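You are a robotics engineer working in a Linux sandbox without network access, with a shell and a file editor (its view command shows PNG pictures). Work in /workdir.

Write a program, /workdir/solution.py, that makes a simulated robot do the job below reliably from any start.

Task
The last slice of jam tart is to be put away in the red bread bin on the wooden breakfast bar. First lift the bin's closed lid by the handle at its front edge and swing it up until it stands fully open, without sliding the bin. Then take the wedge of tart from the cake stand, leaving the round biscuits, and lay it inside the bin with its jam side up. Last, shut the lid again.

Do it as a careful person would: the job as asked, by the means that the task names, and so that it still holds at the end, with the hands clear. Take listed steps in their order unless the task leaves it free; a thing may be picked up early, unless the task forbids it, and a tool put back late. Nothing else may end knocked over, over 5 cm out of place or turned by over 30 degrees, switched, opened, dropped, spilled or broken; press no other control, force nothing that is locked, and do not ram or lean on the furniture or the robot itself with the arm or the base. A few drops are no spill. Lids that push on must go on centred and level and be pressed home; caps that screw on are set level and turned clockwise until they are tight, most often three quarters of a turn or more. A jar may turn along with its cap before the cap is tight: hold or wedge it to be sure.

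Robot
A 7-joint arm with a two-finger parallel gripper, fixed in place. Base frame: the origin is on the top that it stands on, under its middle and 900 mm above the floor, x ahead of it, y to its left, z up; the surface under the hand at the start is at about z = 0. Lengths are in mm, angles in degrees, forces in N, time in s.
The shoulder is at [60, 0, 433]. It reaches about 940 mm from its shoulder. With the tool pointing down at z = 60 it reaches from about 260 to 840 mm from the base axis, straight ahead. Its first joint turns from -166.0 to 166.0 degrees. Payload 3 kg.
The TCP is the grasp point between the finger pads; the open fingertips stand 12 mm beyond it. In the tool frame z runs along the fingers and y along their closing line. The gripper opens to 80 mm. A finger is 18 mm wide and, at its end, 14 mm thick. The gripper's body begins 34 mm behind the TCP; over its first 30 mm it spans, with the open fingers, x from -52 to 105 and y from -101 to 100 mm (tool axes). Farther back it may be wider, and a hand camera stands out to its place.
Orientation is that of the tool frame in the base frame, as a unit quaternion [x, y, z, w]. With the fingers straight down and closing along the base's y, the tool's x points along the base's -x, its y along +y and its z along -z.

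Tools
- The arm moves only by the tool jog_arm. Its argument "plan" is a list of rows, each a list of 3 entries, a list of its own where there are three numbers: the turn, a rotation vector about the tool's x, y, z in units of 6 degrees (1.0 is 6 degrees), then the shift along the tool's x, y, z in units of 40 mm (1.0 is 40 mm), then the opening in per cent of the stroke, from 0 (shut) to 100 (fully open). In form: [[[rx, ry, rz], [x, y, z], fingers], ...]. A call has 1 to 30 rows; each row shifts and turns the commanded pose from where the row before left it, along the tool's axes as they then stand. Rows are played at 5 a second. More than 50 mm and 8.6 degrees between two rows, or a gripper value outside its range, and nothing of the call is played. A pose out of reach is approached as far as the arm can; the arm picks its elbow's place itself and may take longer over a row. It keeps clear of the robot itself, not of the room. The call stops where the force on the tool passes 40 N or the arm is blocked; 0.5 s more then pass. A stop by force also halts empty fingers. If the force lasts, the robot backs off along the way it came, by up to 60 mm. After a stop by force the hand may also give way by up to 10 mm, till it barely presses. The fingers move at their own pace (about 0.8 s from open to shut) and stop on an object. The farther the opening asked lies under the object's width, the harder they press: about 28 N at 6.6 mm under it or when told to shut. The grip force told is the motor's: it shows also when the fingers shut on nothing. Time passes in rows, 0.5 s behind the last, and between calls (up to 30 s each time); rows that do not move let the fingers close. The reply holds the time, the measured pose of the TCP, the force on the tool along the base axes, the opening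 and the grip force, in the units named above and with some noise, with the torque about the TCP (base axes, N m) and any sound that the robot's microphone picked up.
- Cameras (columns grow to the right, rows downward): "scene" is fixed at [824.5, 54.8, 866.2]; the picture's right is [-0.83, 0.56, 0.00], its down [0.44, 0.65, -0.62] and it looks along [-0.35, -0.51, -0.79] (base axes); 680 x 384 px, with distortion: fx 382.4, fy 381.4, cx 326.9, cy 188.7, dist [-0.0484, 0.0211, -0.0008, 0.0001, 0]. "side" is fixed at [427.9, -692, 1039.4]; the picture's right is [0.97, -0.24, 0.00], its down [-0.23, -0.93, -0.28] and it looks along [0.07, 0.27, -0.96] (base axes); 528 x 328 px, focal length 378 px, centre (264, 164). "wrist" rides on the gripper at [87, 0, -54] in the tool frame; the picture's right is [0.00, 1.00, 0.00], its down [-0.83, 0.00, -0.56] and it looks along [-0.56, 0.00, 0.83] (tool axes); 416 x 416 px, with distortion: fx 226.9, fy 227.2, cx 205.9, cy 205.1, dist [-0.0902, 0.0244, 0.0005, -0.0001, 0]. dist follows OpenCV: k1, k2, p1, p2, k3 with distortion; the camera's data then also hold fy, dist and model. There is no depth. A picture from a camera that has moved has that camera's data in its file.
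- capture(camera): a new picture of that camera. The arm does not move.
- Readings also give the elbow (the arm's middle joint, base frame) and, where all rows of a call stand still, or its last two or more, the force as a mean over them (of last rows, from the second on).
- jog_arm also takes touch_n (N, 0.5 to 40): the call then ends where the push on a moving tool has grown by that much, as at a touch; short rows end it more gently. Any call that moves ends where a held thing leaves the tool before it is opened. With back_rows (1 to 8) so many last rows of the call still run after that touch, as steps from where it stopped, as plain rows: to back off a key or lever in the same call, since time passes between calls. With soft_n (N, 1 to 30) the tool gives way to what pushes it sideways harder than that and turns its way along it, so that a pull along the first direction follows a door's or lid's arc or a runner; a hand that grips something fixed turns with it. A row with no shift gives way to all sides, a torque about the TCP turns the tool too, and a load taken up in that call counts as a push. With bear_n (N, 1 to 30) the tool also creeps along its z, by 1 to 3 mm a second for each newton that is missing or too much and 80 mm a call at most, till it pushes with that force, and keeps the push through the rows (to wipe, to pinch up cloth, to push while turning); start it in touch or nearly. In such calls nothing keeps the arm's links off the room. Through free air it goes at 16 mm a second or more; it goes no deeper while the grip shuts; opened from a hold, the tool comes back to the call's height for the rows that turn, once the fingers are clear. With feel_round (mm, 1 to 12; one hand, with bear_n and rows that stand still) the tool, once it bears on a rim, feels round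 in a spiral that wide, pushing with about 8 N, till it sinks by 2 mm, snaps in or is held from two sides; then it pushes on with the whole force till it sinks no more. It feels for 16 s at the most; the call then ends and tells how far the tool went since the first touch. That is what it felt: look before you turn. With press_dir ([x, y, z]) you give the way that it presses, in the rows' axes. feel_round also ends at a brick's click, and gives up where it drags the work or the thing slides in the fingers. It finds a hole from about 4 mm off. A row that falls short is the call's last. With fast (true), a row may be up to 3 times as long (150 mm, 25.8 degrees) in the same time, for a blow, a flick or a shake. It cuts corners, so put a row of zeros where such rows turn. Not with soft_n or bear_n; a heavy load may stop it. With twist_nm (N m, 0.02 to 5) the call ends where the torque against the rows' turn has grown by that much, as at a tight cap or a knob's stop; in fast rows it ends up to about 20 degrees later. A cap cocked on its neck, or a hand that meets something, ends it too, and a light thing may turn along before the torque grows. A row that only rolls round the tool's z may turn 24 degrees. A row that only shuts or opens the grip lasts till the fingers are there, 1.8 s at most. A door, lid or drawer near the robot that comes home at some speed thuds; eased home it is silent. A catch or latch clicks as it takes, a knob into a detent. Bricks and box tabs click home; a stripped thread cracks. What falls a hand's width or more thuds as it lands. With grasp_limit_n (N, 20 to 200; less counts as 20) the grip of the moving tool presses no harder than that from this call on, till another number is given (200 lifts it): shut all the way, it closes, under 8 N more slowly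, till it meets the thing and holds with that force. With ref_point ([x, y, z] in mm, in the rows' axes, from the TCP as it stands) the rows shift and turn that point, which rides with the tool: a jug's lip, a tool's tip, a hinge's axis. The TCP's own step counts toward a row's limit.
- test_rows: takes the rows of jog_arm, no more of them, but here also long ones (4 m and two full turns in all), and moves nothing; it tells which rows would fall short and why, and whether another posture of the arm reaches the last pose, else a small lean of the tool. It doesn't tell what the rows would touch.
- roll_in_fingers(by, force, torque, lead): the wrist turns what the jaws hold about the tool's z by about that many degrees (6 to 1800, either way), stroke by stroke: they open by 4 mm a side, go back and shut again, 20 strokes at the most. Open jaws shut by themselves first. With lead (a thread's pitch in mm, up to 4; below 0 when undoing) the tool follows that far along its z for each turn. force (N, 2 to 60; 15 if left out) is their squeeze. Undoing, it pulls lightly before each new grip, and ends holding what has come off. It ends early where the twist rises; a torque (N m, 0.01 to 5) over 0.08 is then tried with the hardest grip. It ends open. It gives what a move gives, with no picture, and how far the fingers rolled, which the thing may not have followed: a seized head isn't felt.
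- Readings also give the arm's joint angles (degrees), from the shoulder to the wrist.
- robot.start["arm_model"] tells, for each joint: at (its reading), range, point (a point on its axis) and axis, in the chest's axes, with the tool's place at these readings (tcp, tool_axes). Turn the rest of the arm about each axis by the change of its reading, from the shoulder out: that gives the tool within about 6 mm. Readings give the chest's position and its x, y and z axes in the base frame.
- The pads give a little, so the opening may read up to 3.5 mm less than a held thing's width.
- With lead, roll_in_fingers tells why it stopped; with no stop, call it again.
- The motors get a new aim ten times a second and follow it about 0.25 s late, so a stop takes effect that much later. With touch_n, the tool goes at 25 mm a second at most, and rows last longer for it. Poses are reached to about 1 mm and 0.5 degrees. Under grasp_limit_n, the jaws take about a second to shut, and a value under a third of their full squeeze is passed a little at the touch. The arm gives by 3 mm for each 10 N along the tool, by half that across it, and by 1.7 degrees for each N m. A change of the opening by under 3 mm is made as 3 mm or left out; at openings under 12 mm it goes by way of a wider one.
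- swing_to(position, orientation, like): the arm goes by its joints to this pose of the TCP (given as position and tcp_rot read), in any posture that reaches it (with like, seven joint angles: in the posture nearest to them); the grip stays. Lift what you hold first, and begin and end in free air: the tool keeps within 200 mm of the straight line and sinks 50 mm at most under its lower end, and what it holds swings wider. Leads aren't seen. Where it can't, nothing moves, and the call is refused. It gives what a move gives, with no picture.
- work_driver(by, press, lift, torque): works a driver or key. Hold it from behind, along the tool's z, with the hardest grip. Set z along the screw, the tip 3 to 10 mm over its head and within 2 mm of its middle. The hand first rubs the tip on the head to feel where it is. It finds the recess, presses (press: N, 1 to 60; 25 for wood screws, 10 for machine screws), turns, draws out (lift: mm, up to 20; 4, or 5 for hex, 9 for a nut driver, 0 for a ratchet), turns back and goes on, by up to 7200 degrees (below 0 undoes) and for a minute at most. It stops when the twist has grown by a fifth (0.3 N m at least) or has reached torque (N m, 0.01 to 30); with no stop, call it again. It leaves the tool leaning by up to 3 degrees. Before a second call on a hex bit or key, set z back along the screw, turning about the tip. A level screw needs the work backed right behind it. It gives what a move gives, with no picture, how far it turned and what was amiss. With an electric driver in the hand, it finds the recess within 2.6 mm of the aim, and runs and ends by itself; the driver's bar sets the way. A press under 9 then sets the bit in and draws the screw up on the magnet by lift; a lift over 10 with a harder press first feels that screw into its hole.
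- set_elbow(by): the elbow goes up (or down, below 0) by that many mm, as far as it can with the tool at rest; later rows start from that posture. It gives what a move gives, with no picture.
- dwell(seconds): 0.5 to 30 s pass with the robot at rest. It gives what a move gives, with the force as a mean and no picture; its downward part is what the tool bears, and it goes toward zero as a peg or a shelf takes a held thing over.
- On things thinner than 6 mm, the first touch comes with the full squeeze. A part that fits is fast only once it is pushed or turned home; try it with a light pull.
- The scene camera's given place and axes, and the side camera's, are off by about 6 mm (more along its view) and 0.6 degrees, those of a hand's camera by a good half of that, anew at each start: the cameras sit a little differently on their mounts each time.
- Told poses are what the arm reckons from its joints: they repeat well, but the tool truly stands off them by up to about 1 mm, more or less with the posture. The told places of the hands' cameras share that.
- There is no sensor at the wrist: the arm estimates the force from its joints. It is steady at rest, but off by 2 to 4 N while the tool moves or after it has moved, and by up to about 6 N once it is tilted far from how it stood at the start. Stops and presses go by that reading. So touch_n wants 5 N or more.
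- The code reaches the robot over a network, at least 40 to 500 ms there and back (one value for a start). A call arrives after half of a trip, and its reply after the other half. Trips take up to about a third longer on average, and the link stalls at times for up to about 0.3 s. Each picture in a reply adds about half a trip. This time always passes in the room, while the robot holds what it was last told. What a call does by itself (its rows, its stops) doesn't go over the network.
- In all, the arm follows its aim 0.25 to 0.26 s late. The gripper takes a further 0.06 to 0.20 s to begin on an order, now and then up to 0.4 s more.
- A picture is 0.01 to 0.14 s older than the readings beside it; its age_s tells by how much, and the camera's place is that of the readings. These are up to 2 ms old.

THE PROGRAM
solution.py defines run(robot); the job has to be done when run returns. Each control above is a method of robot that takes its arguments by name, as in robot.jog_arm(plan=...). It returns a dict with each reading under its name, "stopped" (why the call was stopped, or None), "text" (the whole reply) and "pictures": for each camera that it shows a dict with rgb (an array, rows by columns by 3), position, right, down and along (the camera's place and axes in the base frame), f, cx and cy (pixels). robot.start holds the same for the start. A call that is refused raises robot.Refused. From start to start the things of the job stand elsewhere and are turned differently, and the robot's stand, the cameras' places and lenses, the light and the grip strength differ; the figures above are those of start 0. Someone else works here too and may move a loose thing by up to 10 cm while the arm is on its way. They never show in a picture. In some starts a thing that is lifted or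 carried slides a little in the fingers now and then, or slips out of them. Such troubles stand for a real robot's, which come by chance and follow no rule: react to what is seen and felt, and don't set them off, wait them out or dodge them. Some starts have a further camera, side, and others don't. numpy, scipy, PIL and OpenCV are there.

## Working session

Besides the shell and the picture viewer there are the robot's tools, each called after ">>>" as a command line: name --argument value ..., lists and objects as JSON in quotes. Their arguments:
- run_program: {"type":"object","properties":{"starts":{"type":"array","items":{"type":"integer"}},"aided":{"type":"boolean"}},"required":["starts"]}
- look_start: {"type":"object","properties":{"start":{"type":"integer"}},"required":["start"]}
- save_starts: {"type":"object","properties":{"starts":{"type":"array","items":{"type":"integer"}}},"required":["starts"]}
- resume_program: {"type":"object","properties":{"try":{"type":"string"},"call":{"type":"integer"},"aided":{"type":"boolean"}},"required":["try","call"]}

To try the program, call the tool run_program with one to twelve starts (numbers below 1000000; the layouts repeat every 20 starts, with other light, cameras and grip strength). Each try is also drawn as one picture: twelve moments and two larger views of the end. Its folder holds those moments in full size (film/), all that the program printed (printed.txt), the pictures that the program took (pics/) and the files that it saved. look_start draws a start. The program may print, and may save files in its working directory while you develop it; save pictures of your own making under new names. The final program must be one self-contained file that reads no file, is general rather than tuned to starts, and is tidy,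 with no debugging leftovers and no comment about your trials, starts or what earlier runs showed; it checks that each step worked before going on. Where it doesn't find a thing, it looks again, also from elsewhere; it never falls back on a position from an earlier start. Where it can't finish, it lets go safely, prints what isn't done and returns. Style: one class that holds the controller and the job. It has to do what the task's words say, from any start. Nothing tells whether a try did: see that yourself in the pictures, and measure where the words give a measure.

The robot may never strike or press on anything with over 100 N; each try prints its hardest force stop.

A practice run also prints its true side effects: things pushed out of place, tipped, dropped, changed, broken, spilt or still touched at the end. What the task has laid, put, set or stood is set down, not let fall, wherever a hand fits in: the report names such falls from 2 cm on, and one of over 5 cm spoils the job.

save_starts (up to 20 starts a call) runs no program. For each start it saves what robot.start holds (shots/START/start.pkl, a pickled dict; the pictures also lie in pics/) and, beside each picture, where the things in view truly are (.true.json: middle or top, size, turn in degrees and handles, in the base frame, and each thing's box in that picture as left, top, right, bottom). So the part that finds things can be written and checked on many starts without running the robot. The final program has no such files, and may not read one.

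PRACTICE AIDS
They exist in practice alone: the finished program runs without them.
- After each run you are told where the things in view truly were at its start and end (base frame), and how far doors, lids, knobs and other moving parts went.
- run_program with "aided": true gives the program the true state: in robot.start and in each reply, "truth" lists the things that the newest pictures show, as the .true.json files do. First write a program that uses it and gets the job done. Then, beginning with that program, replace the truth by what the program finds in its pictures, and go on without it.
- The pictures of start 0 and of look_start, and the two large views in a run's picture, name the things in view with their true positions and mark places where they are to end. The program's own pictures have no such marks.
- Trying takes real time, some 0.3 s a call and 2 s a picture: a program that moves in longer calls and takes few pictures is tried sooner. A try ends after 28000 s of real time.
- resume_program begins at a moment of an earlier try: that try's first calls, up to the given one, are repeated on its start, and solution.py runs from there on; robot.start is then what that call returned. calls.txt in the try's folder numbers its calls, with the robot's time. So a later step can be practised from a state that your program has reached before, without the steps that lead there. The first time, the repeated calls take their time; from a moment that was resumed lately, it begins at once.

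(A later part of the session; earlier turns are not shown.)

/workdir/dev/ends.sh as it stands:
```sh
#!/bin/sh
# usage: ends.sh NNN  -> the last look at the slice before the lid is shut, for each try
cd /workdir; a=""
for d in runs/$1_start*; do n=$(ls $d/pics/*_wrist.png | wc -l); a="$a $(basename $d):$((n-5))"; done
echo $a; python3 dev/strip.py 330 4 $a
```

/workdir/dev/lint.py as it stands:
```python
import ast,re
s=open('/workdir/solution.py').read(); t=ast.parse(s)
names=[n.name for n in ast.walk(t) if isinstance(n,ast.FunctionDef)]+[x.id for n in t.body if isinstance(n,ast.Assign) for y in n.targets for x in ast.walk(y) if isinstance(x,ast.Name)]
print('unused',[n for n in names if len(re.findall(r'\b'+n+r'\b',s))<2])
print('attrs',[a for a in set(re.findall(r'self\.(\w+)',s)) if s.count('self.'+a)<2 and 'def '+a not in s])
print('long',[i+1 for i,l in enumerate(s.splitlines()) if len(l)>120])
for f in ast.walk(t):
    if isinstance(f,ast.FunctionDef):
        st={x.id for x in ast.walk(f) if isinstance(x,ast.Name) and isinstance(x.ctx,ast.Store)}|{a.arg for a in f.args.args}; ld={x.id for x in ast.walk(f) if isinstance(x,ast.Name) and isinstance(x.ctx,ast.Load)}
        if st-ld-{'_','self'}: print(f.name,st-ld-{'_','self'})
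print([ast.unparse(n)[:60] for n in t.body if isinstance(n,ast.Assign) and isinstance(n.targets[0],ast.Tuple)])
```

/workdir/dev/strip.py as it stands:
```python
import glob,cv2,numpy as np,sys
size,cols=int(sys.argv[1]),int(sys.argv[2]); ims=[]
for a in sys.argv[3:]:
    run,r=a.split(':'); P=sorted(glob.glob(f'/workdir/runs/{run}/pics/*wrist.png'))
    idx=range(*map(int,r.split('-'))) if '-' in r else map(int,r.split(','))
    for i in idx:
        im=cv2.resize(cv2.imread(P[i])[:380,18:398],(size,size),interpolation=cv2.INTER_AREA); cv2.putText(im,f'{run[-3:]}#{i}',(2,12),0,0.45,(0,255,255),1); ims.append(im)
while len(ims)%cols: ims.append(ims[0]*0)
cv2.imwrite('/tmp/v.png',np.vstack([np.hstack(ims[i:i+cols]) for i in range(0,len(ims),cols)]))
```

View /tmp/v.png

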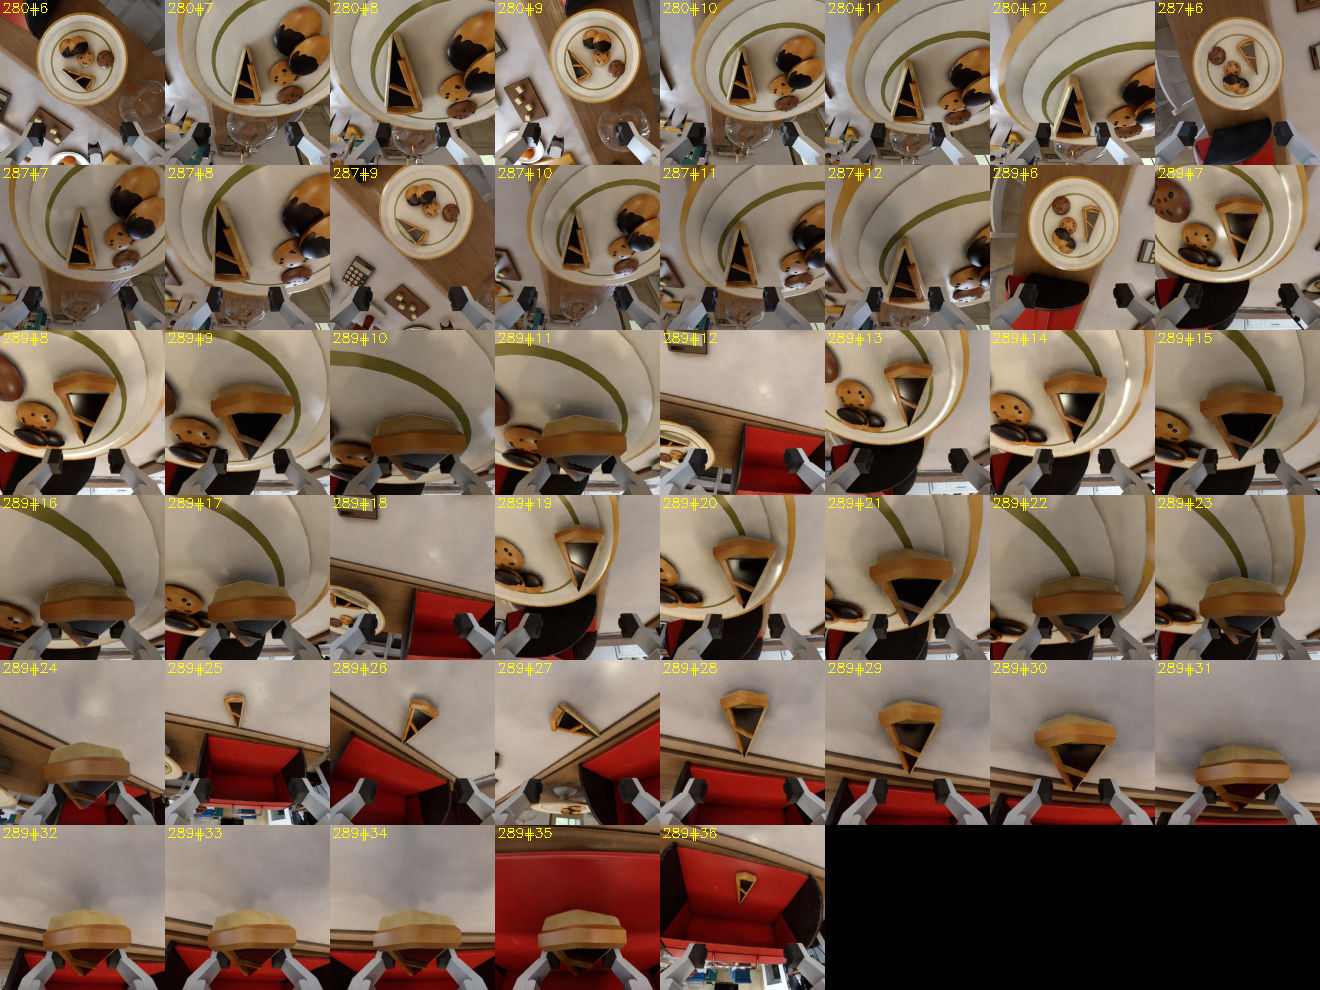

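>>> run_program --starts '[290,291,292,293,294,295,296,297,298,299]'

```text
start 290: the program ran to its end; ended at 139 s after 95 calls; force stops 0; side effects: none; picture: runs/096_start290/film.png
truly, at the start (base frame, mm): bread bin lid middle [313.0, 712.0, 136.0], turned to -0.0 degrees (shut 0.0, open 78.0); jam tart slice middle [632.0, 380.0, 109.0], turned -31.0 degrees; bread bin middle [359.0, 761.0, 113.0], turned -43.0 degrees; dipped biscuit middle [610.0, 472.0, 106.0], turned -63.0 degrees; dipped biscuit middle [642.0, 476.0, 117.0], turned -62.0 degrees
truly, at the end (base frame, mm): bread bin lid middle [313.0, 712.0, 136.0], turned to -0.0 degrees (shut 0.0, open 78.0); jam tart slice middle [318.0, 716.0, 39.0], turned 79.0 degrees; bread bin middle [359.0, 761.0, 113.0], turned -43.0 degrees
truly, parts that move: bread bin lid turns from 0 (shut) to 78 (open) degrees: -0 at the start, -0 to 78 on the way, -0 at the end; calculator divide key slides from 0 (shut) to 3 (open) mm: -0 at the start, -0 to -0 on the way, -0 at the end; calculator key 9 slides from 0 (shut) to 3 (open) mm: -0 at the start, -0 to -0 on the way, -0 at the end; calculator key 8 slides from 0 (shut) to 3 (open) mm: -0 at the start, -0 to -0 on the way, -0 at the end; calculator key 7 slides from 0 (shut) to 3 (open) mm: -0 at the start, -0 to -0 on the way, -0 at the end; calculator times key slides from 0 (shut) to 3 (open) mm: -0 at the start, -0 to -0 on the way, -0 at the end; calculator key 6 slides from 0 (shut) to 3 (open) mm: -0 at the start, -0 to -0 on the way, -0 at the end; calculator key 4 slides from 0 (shut) to 3 (open) mm: -0 at the start, -0 to -0 on the way, -0 at the end
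Done: the tart lies in the bin and the lid is shut.

start 291: the program ran to its end; ended at 142 s after 88 calls; force stops 0; side effects: none; picture: runs/096_start291/film.png
truly, at the start (base frame, mm): bread bin lid middle [347.0, -133.0, 136.0], turned to -0.0 degrees (shut 0.0, open 78.0); jam tart slice middle [291.0, -569.0, 109.0], turned -74.0 degrees; bread bin middle [414.0, -134.0, 113.0], turned -91.0 degrees
truly, at the end (base frame, mm): bread bin lid middle [346.0, -133.0, 136.0], turned to -0.0 degrees (shut 0.0, open 78.0); jam tart slice middle [352.0, -134.0, 39.0], turned 31.0 degrees; bread bin middle [413.0, -134.0, 113.0], turned -91.0 degrees
truly, parts that move: bread bin lid turns from 0 (shut) to 78 (open) degrees: -0 at the start, -0 to 78 on the way, -0 at the end; calculator key 8 slides from 0 (shut) to 3 (open) mm: -0 at the start, -0 to -0 on the way, -0 at the end; calculator key 5 slides from 0 (shut) to 3 (open) mm: -0 at the start, -0 to -0 on the way, -0 at the end; calculator key 9 slides from 0 (shut) to 3 (open) mm: -0 at the start, -0 to -0 on the way, -0 at the end; calculator divide key slides from 0 (shut) to 3 (open) mm: -0 at the start, -0 to -0 on the way, -0 at the end; calculator key 7 slides from 0 (shut) to 3 (open) mm: -0 at the start, -0 to -0 on the way, -0 at the end; calculator times key slides from 0 (shut) to 3 (open) mm: -0 at the start, -0 to -0 on the way, -0 at the end; calculator key 6 slides from 0 (shut) to 3 (open) mm: -0 at the start, -0 to -0 on the way, -0 at the end
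Done: the tart lies in the bin and the lid is shut.

start 292: the program ran to its end; ended at 237 s after 140 calls; force stops 0; side effects: none; picture: runs/096_start292/film.png
truly, at the start (base frame, mm): bread bin lid middle [722.0, -427.0, 136.0], turned to -0.0 degrees (shut 0.0, open 78.0); jam tart slice middle [366.0, -719.0, 109.0], turned -126.0 degrees; bread bin middle [767.0, -476.0, 113.0], turned -138.0 degrees; nutcracker lever middle [527.0, 198.0, 180.0], turned to 0.1 degrees (shut 0.0, open 55.0); walnut middle [351.0, -3.0, 21.0], turned 82.0 degrees; walnut middle [358.0, -47.0, 21.0], turned -42.0 degrees; walnut middle [328.0, -22.0, 21.0], turned -135.0 degrees; lever nutcracker middle [495.0, 178.0, 39.0], turned -58.0 degrees; nut dish middle [333.0, -16.0, 14.0], turned -138.0 degrees; walnut middle [304.0, 3.0, 19.0], turned 117.0 degrees
truly, at the end (base frame, mm): bread bin lid middle [722.0, -427.0, 136.0], turned to -0.0 degrees (shut 0.0, open 78.0); jam tart slice middle [727.0, -432.0, 39.0], turned -15.0 degrees; bread bin middle [767.0, -476.0, 113.0], turned -138.0 degrees
truly, parts that move: bread bin lid turns from 0 (shut) to 78 (open) degrees: -0 at the start, -0 to 78 on the way, -0 at the end; nutcracker lever turns from 0 (shut) to 55 (open) degrees: 0.1 at the start, 0.1 to 0.1 on the way, 0.1 at the end; calculator key 7 slides from 0 (shut) to 3 (open) mm: -0 at the start, -0 to -0 on the way, -0 at the end; calculator key 8 slides from 0 (shut) to 3 (open) mm: -0 at the start, -0 to -0 on the way, -0 at the end; calculator key 4 slides from 0 (shut) to 3 (open) mm: -0 at the start, -0 to -0 on the way, -0 at the end; calculator key 9 slides from 0 (shut) to 3 (open) mm: -0 at the start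, -0 to -0 on the way, -0 at the end; calculator key 5 slides from 0 (shut) to 3 (open) mm: -0 at the start, -0 to -0 on the way, -0 at the end; calculator key 1 slides from 0 (shut) to 3 (open) mm: -0 at the start, -0 to -0 on the way, -0 at the end
Done: the tart lies in the bin and the lid is shut.

start 293: the program ran to its end; ended at 142 s after 87 calls; force stops 0; side effects: none; picture: runs/096_start293/film.png
truly, at the start (base frame, mm): bread bin lid middle [278.0, -295.0, 136.0], turned to -0.0 degrees (shut 0.0, open 78.0); jam tart slice middle [226.0, -711.0, 109.0], turned -78.0 degrees; bread bin middle [345.0, -301.0, 113.0], turned -95.0 degrees; dipped biscuit middle [279.0, -632.0, 106.0], turned -110.0 degrees; dipped biscuit middle [303.0, -653.0, 117.0], turned -110.0 degrees
truly, at the end (base frame, mm): bread bin lid middle [278.0, -294.0, 136.0], turned to -0.0 degrees (shut 0.0, open 78.0); jam tart slice middle [284.0, -296.0, 39.0], turned 27.0 degrees; bread bin middle [344.0, -300.0, 113.0], turned -95.0 degrees
truly, parts that move: bread bin lid turns from 0 (shut) to 78 (open) degrees: -0 at the start, -0 to 78 on the way, -0 at the end; calculator key 8 slides from 0 (shut) to 3 (open) mm: -0 at the start, -0 to -0 on the way, -0 at the end; calculator key 9 slides from 0 (shut) to 3 (open) mm: -0 at the start, -0 to -0 on the way, -0 at the end; calculator divide key slides from 0 (shut) to 3 (open) mm: -0 at the start, -0 to -0 on the way, -0 at the end
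Done: the tart lies in the bin and the lid is shut.

start 294: the program ran to its end; ended at 167 s after 88 calls; force stops 0; side effects: none; picture: runs/096_start294/film.png
truly, at the start (base frame, mm): bread bin lid middle [481.0, 529.0, 136.0], turned to -0.0 degrees (shut 0.0, open 78.0); jam tart slice middle [768.0, 245.0, 109.0], turned -30.0 degrees; bread bin middle [531.0, 572.0, 113.0], turned -49.0 degrees; walnut middle [112.0, 228.0, 21.0], turned 53.0 degrees; walnut middle [90.0, 196.0, 21.0], turned -39.0 degrees; walnut middle [68.0, 216.0, 21.0], turned 178.0 degrees; walnut middle [109.0, 169.0, 20.0], turned -42.0 degrees; calculator key 7 middle [351.0, 173.0, 16.0], slid to -0.0 (shut 0.0, open 3.0); calculator key 4 middle [338.0, 153.0, 16.0], slid to -0.0 (shut 0.0, open 3.0); nut dish middle [83.0, 200.0, 14.0], turned -42.0 degrees; calculator key 1 middle [324.0, 133.0, 16.0], slid to -0.0 (shut 0.0, open 3.0); calculator key 8 middle [371.0, 160.0, 16.0], slid to -0.0 (shut 0.0, open 3.0); calculator key 5 middle [358.0, 139.0, 16.0], slid to -0.0 (shut 0.0, open 3.0); calculator clear key middle [310.0, 112.0, 16.0], slid to -0.0 (shut 0.0, open 3.0); calculator key 2 middle [344.0, 119.0, 16.0], slid to -0.0 (shut 0.0, open 3.0); nutcracker lever middle [-148.0, 372.0, 180.0], turned to 0.1 degrees (shut 0.0, open 55.0)
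truly, at the end (base frame, mm): bread bin lid middle [481.0, 529.0, 136.0], turned to -0.0 degrees (shut 0.0, open 78.0); jam tart slice middle [502.0, 545.0, 39.0], turned 43.0 degrees; bread bin middle [531.0, 572.0, 113.0], turned -50.0 degrees
truly, parts that move: bread bin lid turns from 0 (shut) to 78 (open) degrees: -0 at the start, -0 to 78 on the way, -0 at the end; calculator key 7 slides from 0 (shut) to 3 (open) mm: -0 at the start, -0 to -0 on the way, -0 at the end; calculator key 4 slides from 0 (shut) to 3 (open) mm: -0 at the start, -0 to -0 on the way, -0 at the end; calculator key 1 slides from 0 (shut) to 3 (open) mm: -0 at the start, -0 to -0 on the way, -0 at the end; calculator key 8 slides from 0 (shut) to 3 (open) mm: -0 at the start, -0 to -0 on the way, -0 at the end; calculator key 5 slides from 0 (shut) to 3 (open) mm: -0 at the start, -0 to -0 on the way, -0 at the end; calculator clear key slides from 0 (shut) to 3 (open) mm: -0 at the start, -0 to -0 on the way, -0 at the end; calculator key 2 slides from 0 (shut) to 3 (open) mm: -0 at the start, -0 to -0 on the way, -0 at the end
Done: the tart lies in the bin and the lid is shut.

start 295: the program ran to its end; ended at 159 s after 83 calls; force stops 0; side effects: none; picture: runs/096_start295/film.png
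truly, at the start (base frame, mm): bread bin lid middle [385.0, 621.0, 136.0], turned to -0.0 degrees (shut 0.0, open 78.0); jam tart slice middle [681.0, 292.0, 109.0], turned -36.0 degrees; bread bin middle [433.0, 667.0, 113.0], turned -46.0 degrees; nutcracker lever middle [-111.0, 396.0, 180.0], turned to 0.1 degrees (shut 0.0, open 55.0); walnut middle [133.0, 226.0, 21.0], turned 47.0 degrees
truly, at the end (base frame, mm): bread bin lid middle [385.0, 621.0, 136.0], turned to -0.0 degrees (shut 0.0, open 78.0); jam tart slice middle [402.0, 637.0, 39.0], turned -134.0 degrees; bread bin middle [433.0, 667.0, 113.0], turned -46.0 degrees
truly, parts that move: bread bin lid turns from 0 (shut) to 78 (open) degrees: -0 at the start, -0 to 78 on the way, -0 at the end; nutcracker lever turns from 0 (shut) to 55 (open) degrees: 0.1 at the start, 0.1 to 0.1 on the way, 0.1 at the end; calculator key 7 slides from 0 (shut) to 3 (open) mm: -0 at the start, -0 to -0 on the way, -0 at the end; calculator key 4 slides from 0 (shut) to 3 (open) mm: -0 at the start, -0 to -0 on the way, -0 at the end; calculator key 8 slides from 0 (shut) to 3 (open) mm: -0 at the start, -0 to -0 on the way, -0 at the end; calculator key 1 slides from 0 (shut) to 3 (open) mm: -0 at the start, -0 to -0 on the way, -0 at the end; calculator key 5 slides from 0 (shut) to 3 (open) mm: -0 at the start, -0 to -0 on the way, -0 at the end; calculator divide key slides from 0 (shut) to 3 (open) mm: -0 at the start, -0 to -0 on the way, -0 at the end
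Done: the tart lies in the bin and the lid is shut.

start 296: the program ran to its end; ended at 127 s after 85 calls; force stops 0; side effects: none; picture: runs/096_start296/film.png
truly, at the start (base frame, mm): bread bin lid middle [313.0, -350.0, 136.0], turned to -0.0 degrees (shut 0.0, open 78.0); jam tart slice middle [250.0, -760.0, 109.0], turned -80.0 degrees; bread bin middle [379.0, -355.0, 113.0], turned -94.0 degrees
truly, at the end (base frame, mm): bread bin lid middle [313.0, -350.0, 136.0], turned to -0.0 degrees (shut 0.0, open 78.0); jam tart slice middle [339.0, -353.0, 39.0], turned -3.0 degrees; bread bin middle [379.0, -355.0, 113.0], turned -94.0 degrees
truly, parts that move: bread bin lid turns from 0 (shut) to 78 (open) degrees: -0 at the start, -0 to 78 on the way, -0 at the end; calculator key 9 slides from 0 (shut) to 3 (open) mm: -0 at the start, -0 to -0 on the way, -0 at the end; calculator divide key slides from 0 (shut) to 3 (open) mm: -0 at the start, -0 to -0 on the way, -0 at the end
Done: the tart lies in the bin and the lid is shut.

start 297: the program ran to its end; ended at 307 s after 217 calls; force stops 0; side effects: none; picture: runs/096_start297/film.png
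truly, at the start (base frame, mm): bread bin lid middle [424.0, 647.0, 136.0], turned to -0.0 degrees (shut 0.0, open 78.0); jam tart slice middle [754.0, 325.0, 109.0], turned -29.0 degrees; bread bin middle [468.0, 697.0, 113.0], turned -41.0 degrees; nutcracker lever middle [-170.0, 390.0, 180.0], turned to 0.1 degrees (shut 0.0, open 55.0)
truly, at the end (base frame, mm): bread bin lid middle [424.0, 647.0, 136.0], turned to -0.0 degrees (shut 0.0, open 78.0); jam tart slice middle [434.0, 659.0, 38.0], turned 51.0 degrees; bread bin middle [468.0, 697.0, 113.0], turned -41.0 degrees
truly, parts that move: bread bin lid turns from 0 (shut) to 78 (open) degrees: -0 at the start, -0 to 78 on the way, -0 at the end; nutcracker lever turns from 0 (shut) to 55 (open) degrees: 0.1 at the start, 0.1 to 0.1 on the way, 0.1 at the end; calculator key 7 slides from 0 (shut) to 3 (open) mm: -0 at the start, -0 to -0 on the way, -0 at the end; calculator key 8 slides from 0 (shut) to 3 (open) mm: -0 at the start, -0 to -0 on the way, -0 at the end; calculator key 4 slides from 0 (shut) to 3 (open) mm: -0 at the start, -0 to -0 on the way, -0 at the end; calculator key 9 slides from 0 (shut) to 3 (open) mm: -0 at the start, -0 to -0 on the way, -0 at the end; calculator key 5 slides from 0 (shut) to 3 (open) mm: -0 at the start, -0 to -0 on the way, -0 at the end; calculator key 1 slides from 0 (shut) to 3 (open) mm: -0 at the start, -0 to -0 on the way, -0 at the end
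Done: the tart lies in the bin and the lid is shut.

start 298: the program ran to its end; ended at 170 s after 89 calls; force stops 0; side effects: none; picture: runs/096_start298/film.png
truly, at the start (base frame, mm): bread bin lid middle [241.0, -231.0, 136.0], turned to -0.0 degrees (shut 0.0, open 78.0); jam tart slice middle [180.0, -712.0, 109.0], turned -82.0 degrees; bread bin middle [307.0, -232.0, 113.0], turned -90.0 degrees
truly, at the end (base frame, mm): bread bin lid middle [241.0, -231.0, 136.0], turned to -0.0 degrees (shut 0.0, open 78.0); jam tart slice middle [268.0, -235.0, 39.0], turned 1.0 degrees; bread bin middle [307.0, -232.0, 113.0], turned -90.0 degrees
truly, parts that move: bread bin lid turns from 0 (shut) to 78 (open) degrees: -0 at the start, -0 to 78 on the way, -0 at the end; calculator key 7 slides from 0 (shut) to 3 (open) mm: -0 at the start, -0 to -0 on the way, -0 at the end; calculator key 8 slides from 0 (shut) to 3 (open) mm: -0 at the start, -0 to -0 on the way, -0 at the end; calculator key 4 slides from 0 (shut) to 3 (open) mm: -0 at the start, -0 to -0 on the way, -0 at the end; calculator key 9 slides from 0 (shut) to 3 (open) mm: -0 at the start, -0 to -0 on the way, -0 at the end; calculator key 5 slides from 0 (shut) to 3 (open) mm: -0 at the start, -0 to -0 on the way, -0 at the end; calculator key 1 slides from 0 (shut) to 3 (open) mm: -0 at the start, -0 to -0 on the way, -0 at the end; calculator divide key slides from 0 (shut) to 3 (open) mm: -0 at the start, -0 to -0 on the way, -0 at the end
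Done: the tart lies in the bin and the lid is shut.

start 299: the program ran to its end; ended at 152 s after 87 calls; force stops 0; side effects: none; picture: runs/096_start299/film.png
truly, at the start (base frame, mm): bread bin lid middle [277.0, -324.0, 136.0], turned to -0.0 degrees (shut 0.0, open 78.0); jam tart slice middle [259.0, -712.0, 109.0], turned -74.0 degrees; bread bin middle [344.0, -320.0, 113.0], turned -86.0 degrees; dipped biscuit middle [306.0, -629.0, 106.0], turned -105.0 degrees; calculator key 7 middle [-56.0, -504.0, 16.0], slid to -0.0 (shut 0.0, open 3.0); calculator key 8 middle [-51.0, -527.0, 16.0], slid to -0.0 (shut 0.0, open 3.0); calculator key 9 middle [-46.0, -551.0, 16.0], slid to -0.0 (shut 0.0, open 3.0); calculator key 4 middle [-80.0, -509.0, 16.0], slid to -0.0 (shut 0.0, open 3.0); calculator divide key middle [-41.0, -574.0, 16.0], slid to -0.0 (shut 0.0, open 3.0); calculator key 5 middle [-75.0, -532.0, 16.0], slid to -0.0 (shut 0.0, open 3.0); dipped biscuit middle [331.0, -648.0, 117.0], turned -105.0 degrees; calculator key 6 middle [-70.0, -556.0, 16.0], slid to -0.0 (shut 0.0, open 3.0); calculator middle [-62.0, -542.0, 7.0], turned -78.0 degrees; calculator key 1 middle [-104.0, -514.0, 16.0], slid to -0.0 (shut 0.0, open 3.0); calculator times key middle [-65.0, -579.0, 16.0], slid to -0.0 (shut 0.0, open 3.0); calculator key 2 middle [-99.0, -538.0, 16.0], slid to -0.0 (shut 0.0, open 3.0)
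truly, at the end (base frame, mm): bread bin lid middle [277.0, -324.0, 136.0], turned to -0.0 degrees (shut 0.0, open 78.0); jam tart slice middle [283.0, -324.0, 39.0], turned 36.0 degrees; bread bin middle [343.0, -319.0, 113.0], turned -86.0 degrees
truly, parts that move: bread bin lid turns from 0 (shut) to 78 (open) degrees: -0 at the start, -0 to 78 on the way, -0 at the end; calculator key 7 slides from 0 (shut) to 3 (open) mm: -0 at the start, -0 to -0 on the way, -0 at the end; calculator key 8 slides from 0 (shut) to 3 (open) mm: -0 at the start, -0 to -0 on the way, -0 at the end; calculator key 9 slides from 0 (shut) to 3 (open) mm: -0 at the start, -0 to -0 on the way, -0 at the end; calculator key 4 slides from 0 (shut) to 3 (open) mm: -0 at the start, -0 to -0 on the way, -0 at the end; calculator divide key slides from 0 (shut) to 3 (open) mm: -0 at the start, -0 to -0 on the way, -0 at the end; calculator key 5 slides from 0 (shut) to 3 (open) mm: -0 at the start, -0 to -0 on the way, -0 at the end; calculator key 6 slides from 0 (shut) to 3 (open) mm: -0 at the start, -0 to -0 on the way, -0 at the end
Done: the tart lies in the bin and the lid is shut.
```

```bash
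cd /workdir && dev/ends.sh 096 && cp /tmp/v.png /tmp/ends.png && python3 dev/strip.py 165 8 096_start290:8-16 096_start292:6-26 096_start297:6-40; grep -c dwell runs/09[56]_start*/calls.txt | tr '\n' ' '
```

```text
096_start290:18 096_start291:15 096_start292:27 096_start293:15 096_start294:15 096_start295:15 096_start296:15 096_start297:41 096_start298:15 096_start299:15
runs/095_start280/calls.txt:11 runs/095_start281/calls.txt:9 runs/095_start282/calls.txt:9 runs/095_start283/calls.txt:9 runs/095_start284/calls.txt:9 runs/095_start285/calls.txt:10 runs/095_start286/calls.txt:9 runs/095_start287/calls.txt:9 runs/095_start288/calls.txt:9 runs/095_start289/calls.txt:48 runs/096_start290/calls.txt:9 runs/096_start291/calls.txt:10 runs/096_start292/calls.txt:23 runs/096_start293/calls.txt:9 runs/096_start294/calls.txt:9 runs/096_start295/calls.txt:9 runs/096_start296/calls.txt:9 runs/096_start297/calls.txt:54 runs/096_start298/calls.txt:10 runs/096_start299/calls.txt:10 
```

View /tmp/ends.png

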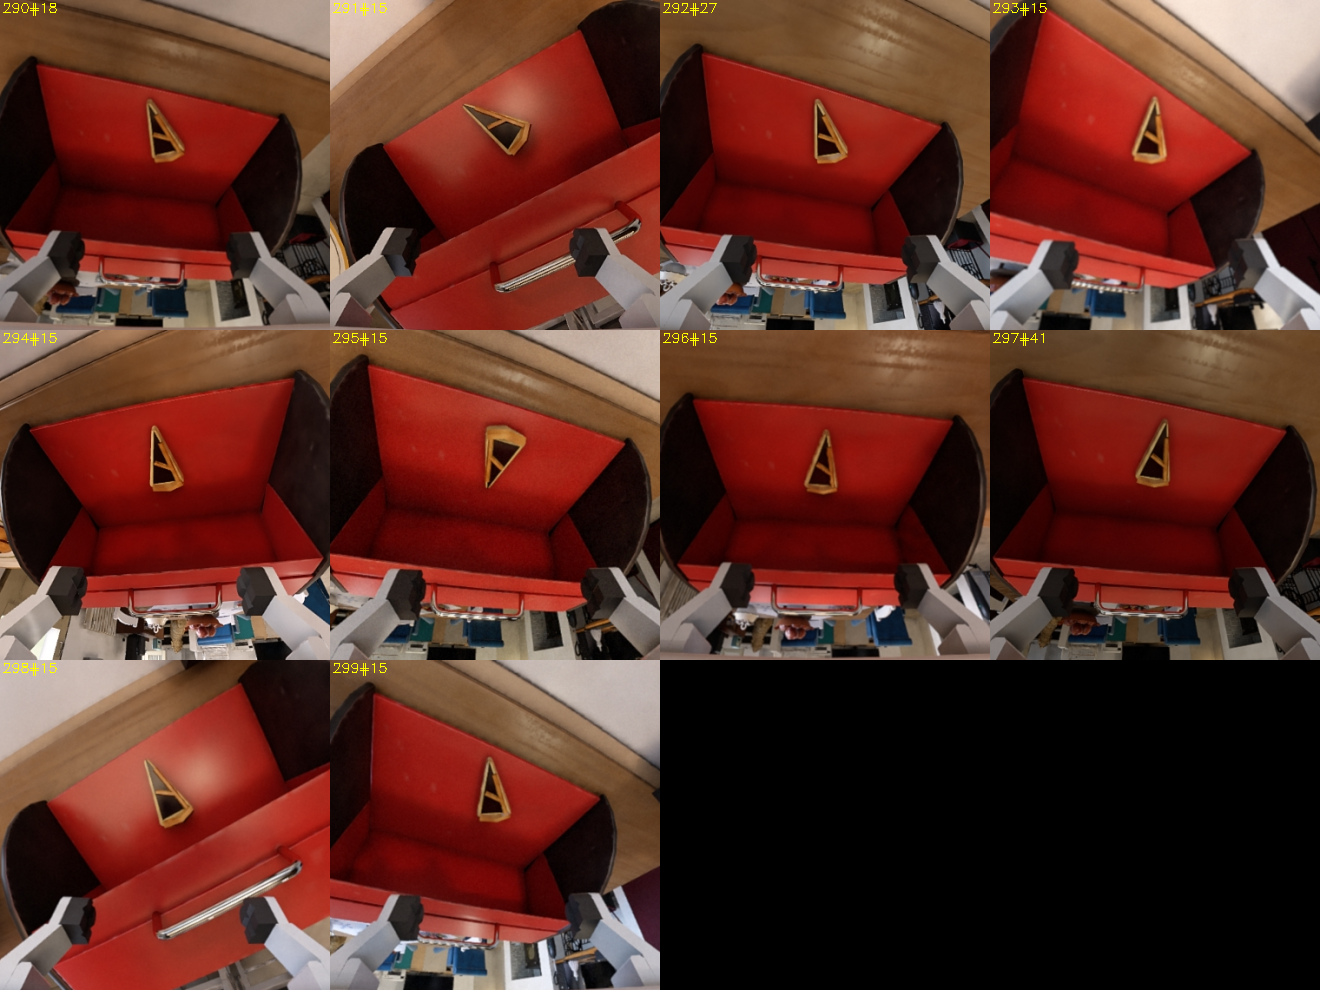

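View /tmp/v.png

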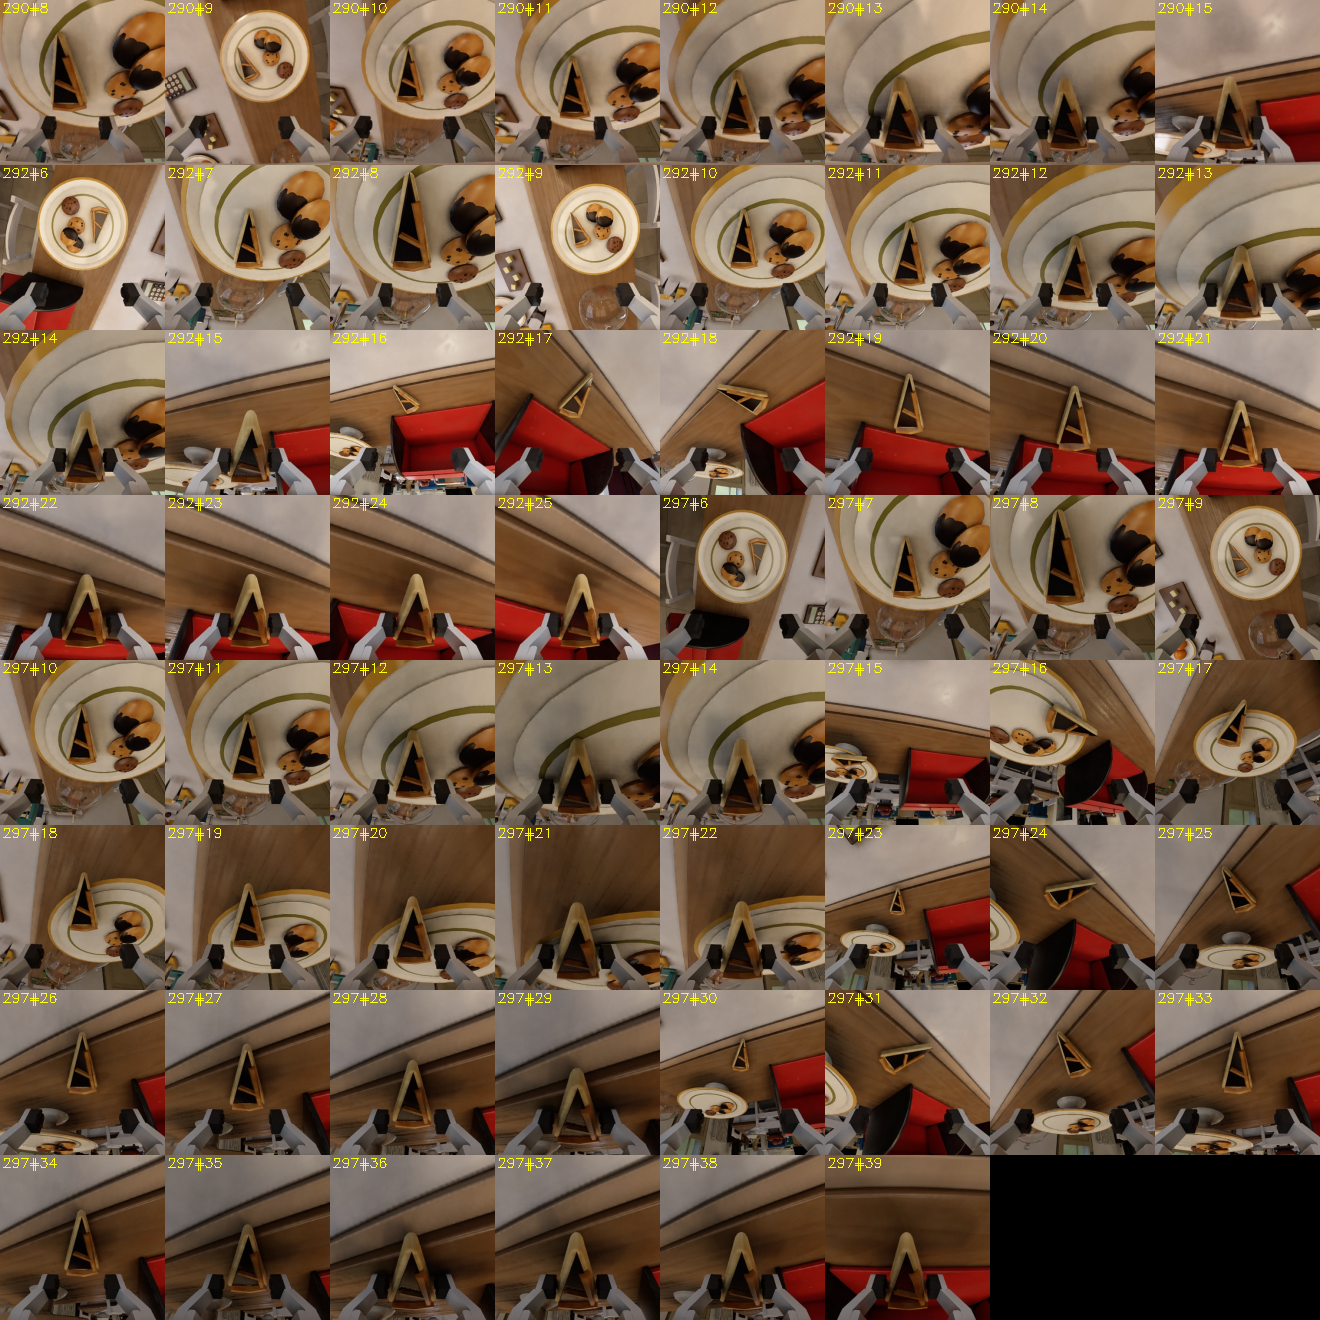

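```bash
cd /workdir && cmp solution.py runs/096_start299/solution.py && cmp solution.py runs/095_start280/solution.py && echo same; grep -n -E "^(import|from|class) " solution.py; grep -n -i -E "open\(|pickle|truth|imread|imwrite|np\.load|print\(|sleep|debug|todo|trial|start [0-9]|earlier run" solution.py; grep -n "#" src/a2_see.py | cut -c1-140; python3 dev/lint.py
```

```text
same
5:import itertools
7:import cv2
8:import numpy as np
9:from scipy import ndimage
10:from scipy.spatial import ConvexHull
11:from scipy.spatial.transform import Rotation
818:class TartJob:
467:        def misses(trial):
468:            return np.concatenate([((pixels(view, apply(seen(trial, view), points)) - spots) * normals).sum(-1)
1696:                    print("Done: the tart lies in the bin and the lid is shut.")
1700:            print(f"Not done: {', '.join(steps[done:])} ({trouble}).")
3:# ---------------------------------------------------------------- pictures
100:# ---------------------------------------------------------------- models made of convex solids
176:# ---------------------------------------------------------------- the hand in its own camera
193:# ---------------------------------------------------------------- finding the bin
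269:# ---------------------------------------------------------------- finding the bar's edge, the stand and the tart
394:    for channel in ("yellow", "pastry"):        # the first sets it off from the wood, the second from the red
unused ['__init__']
attrs []
long []
['TART_GRID, TART_PARTS = tart_plan()']
```

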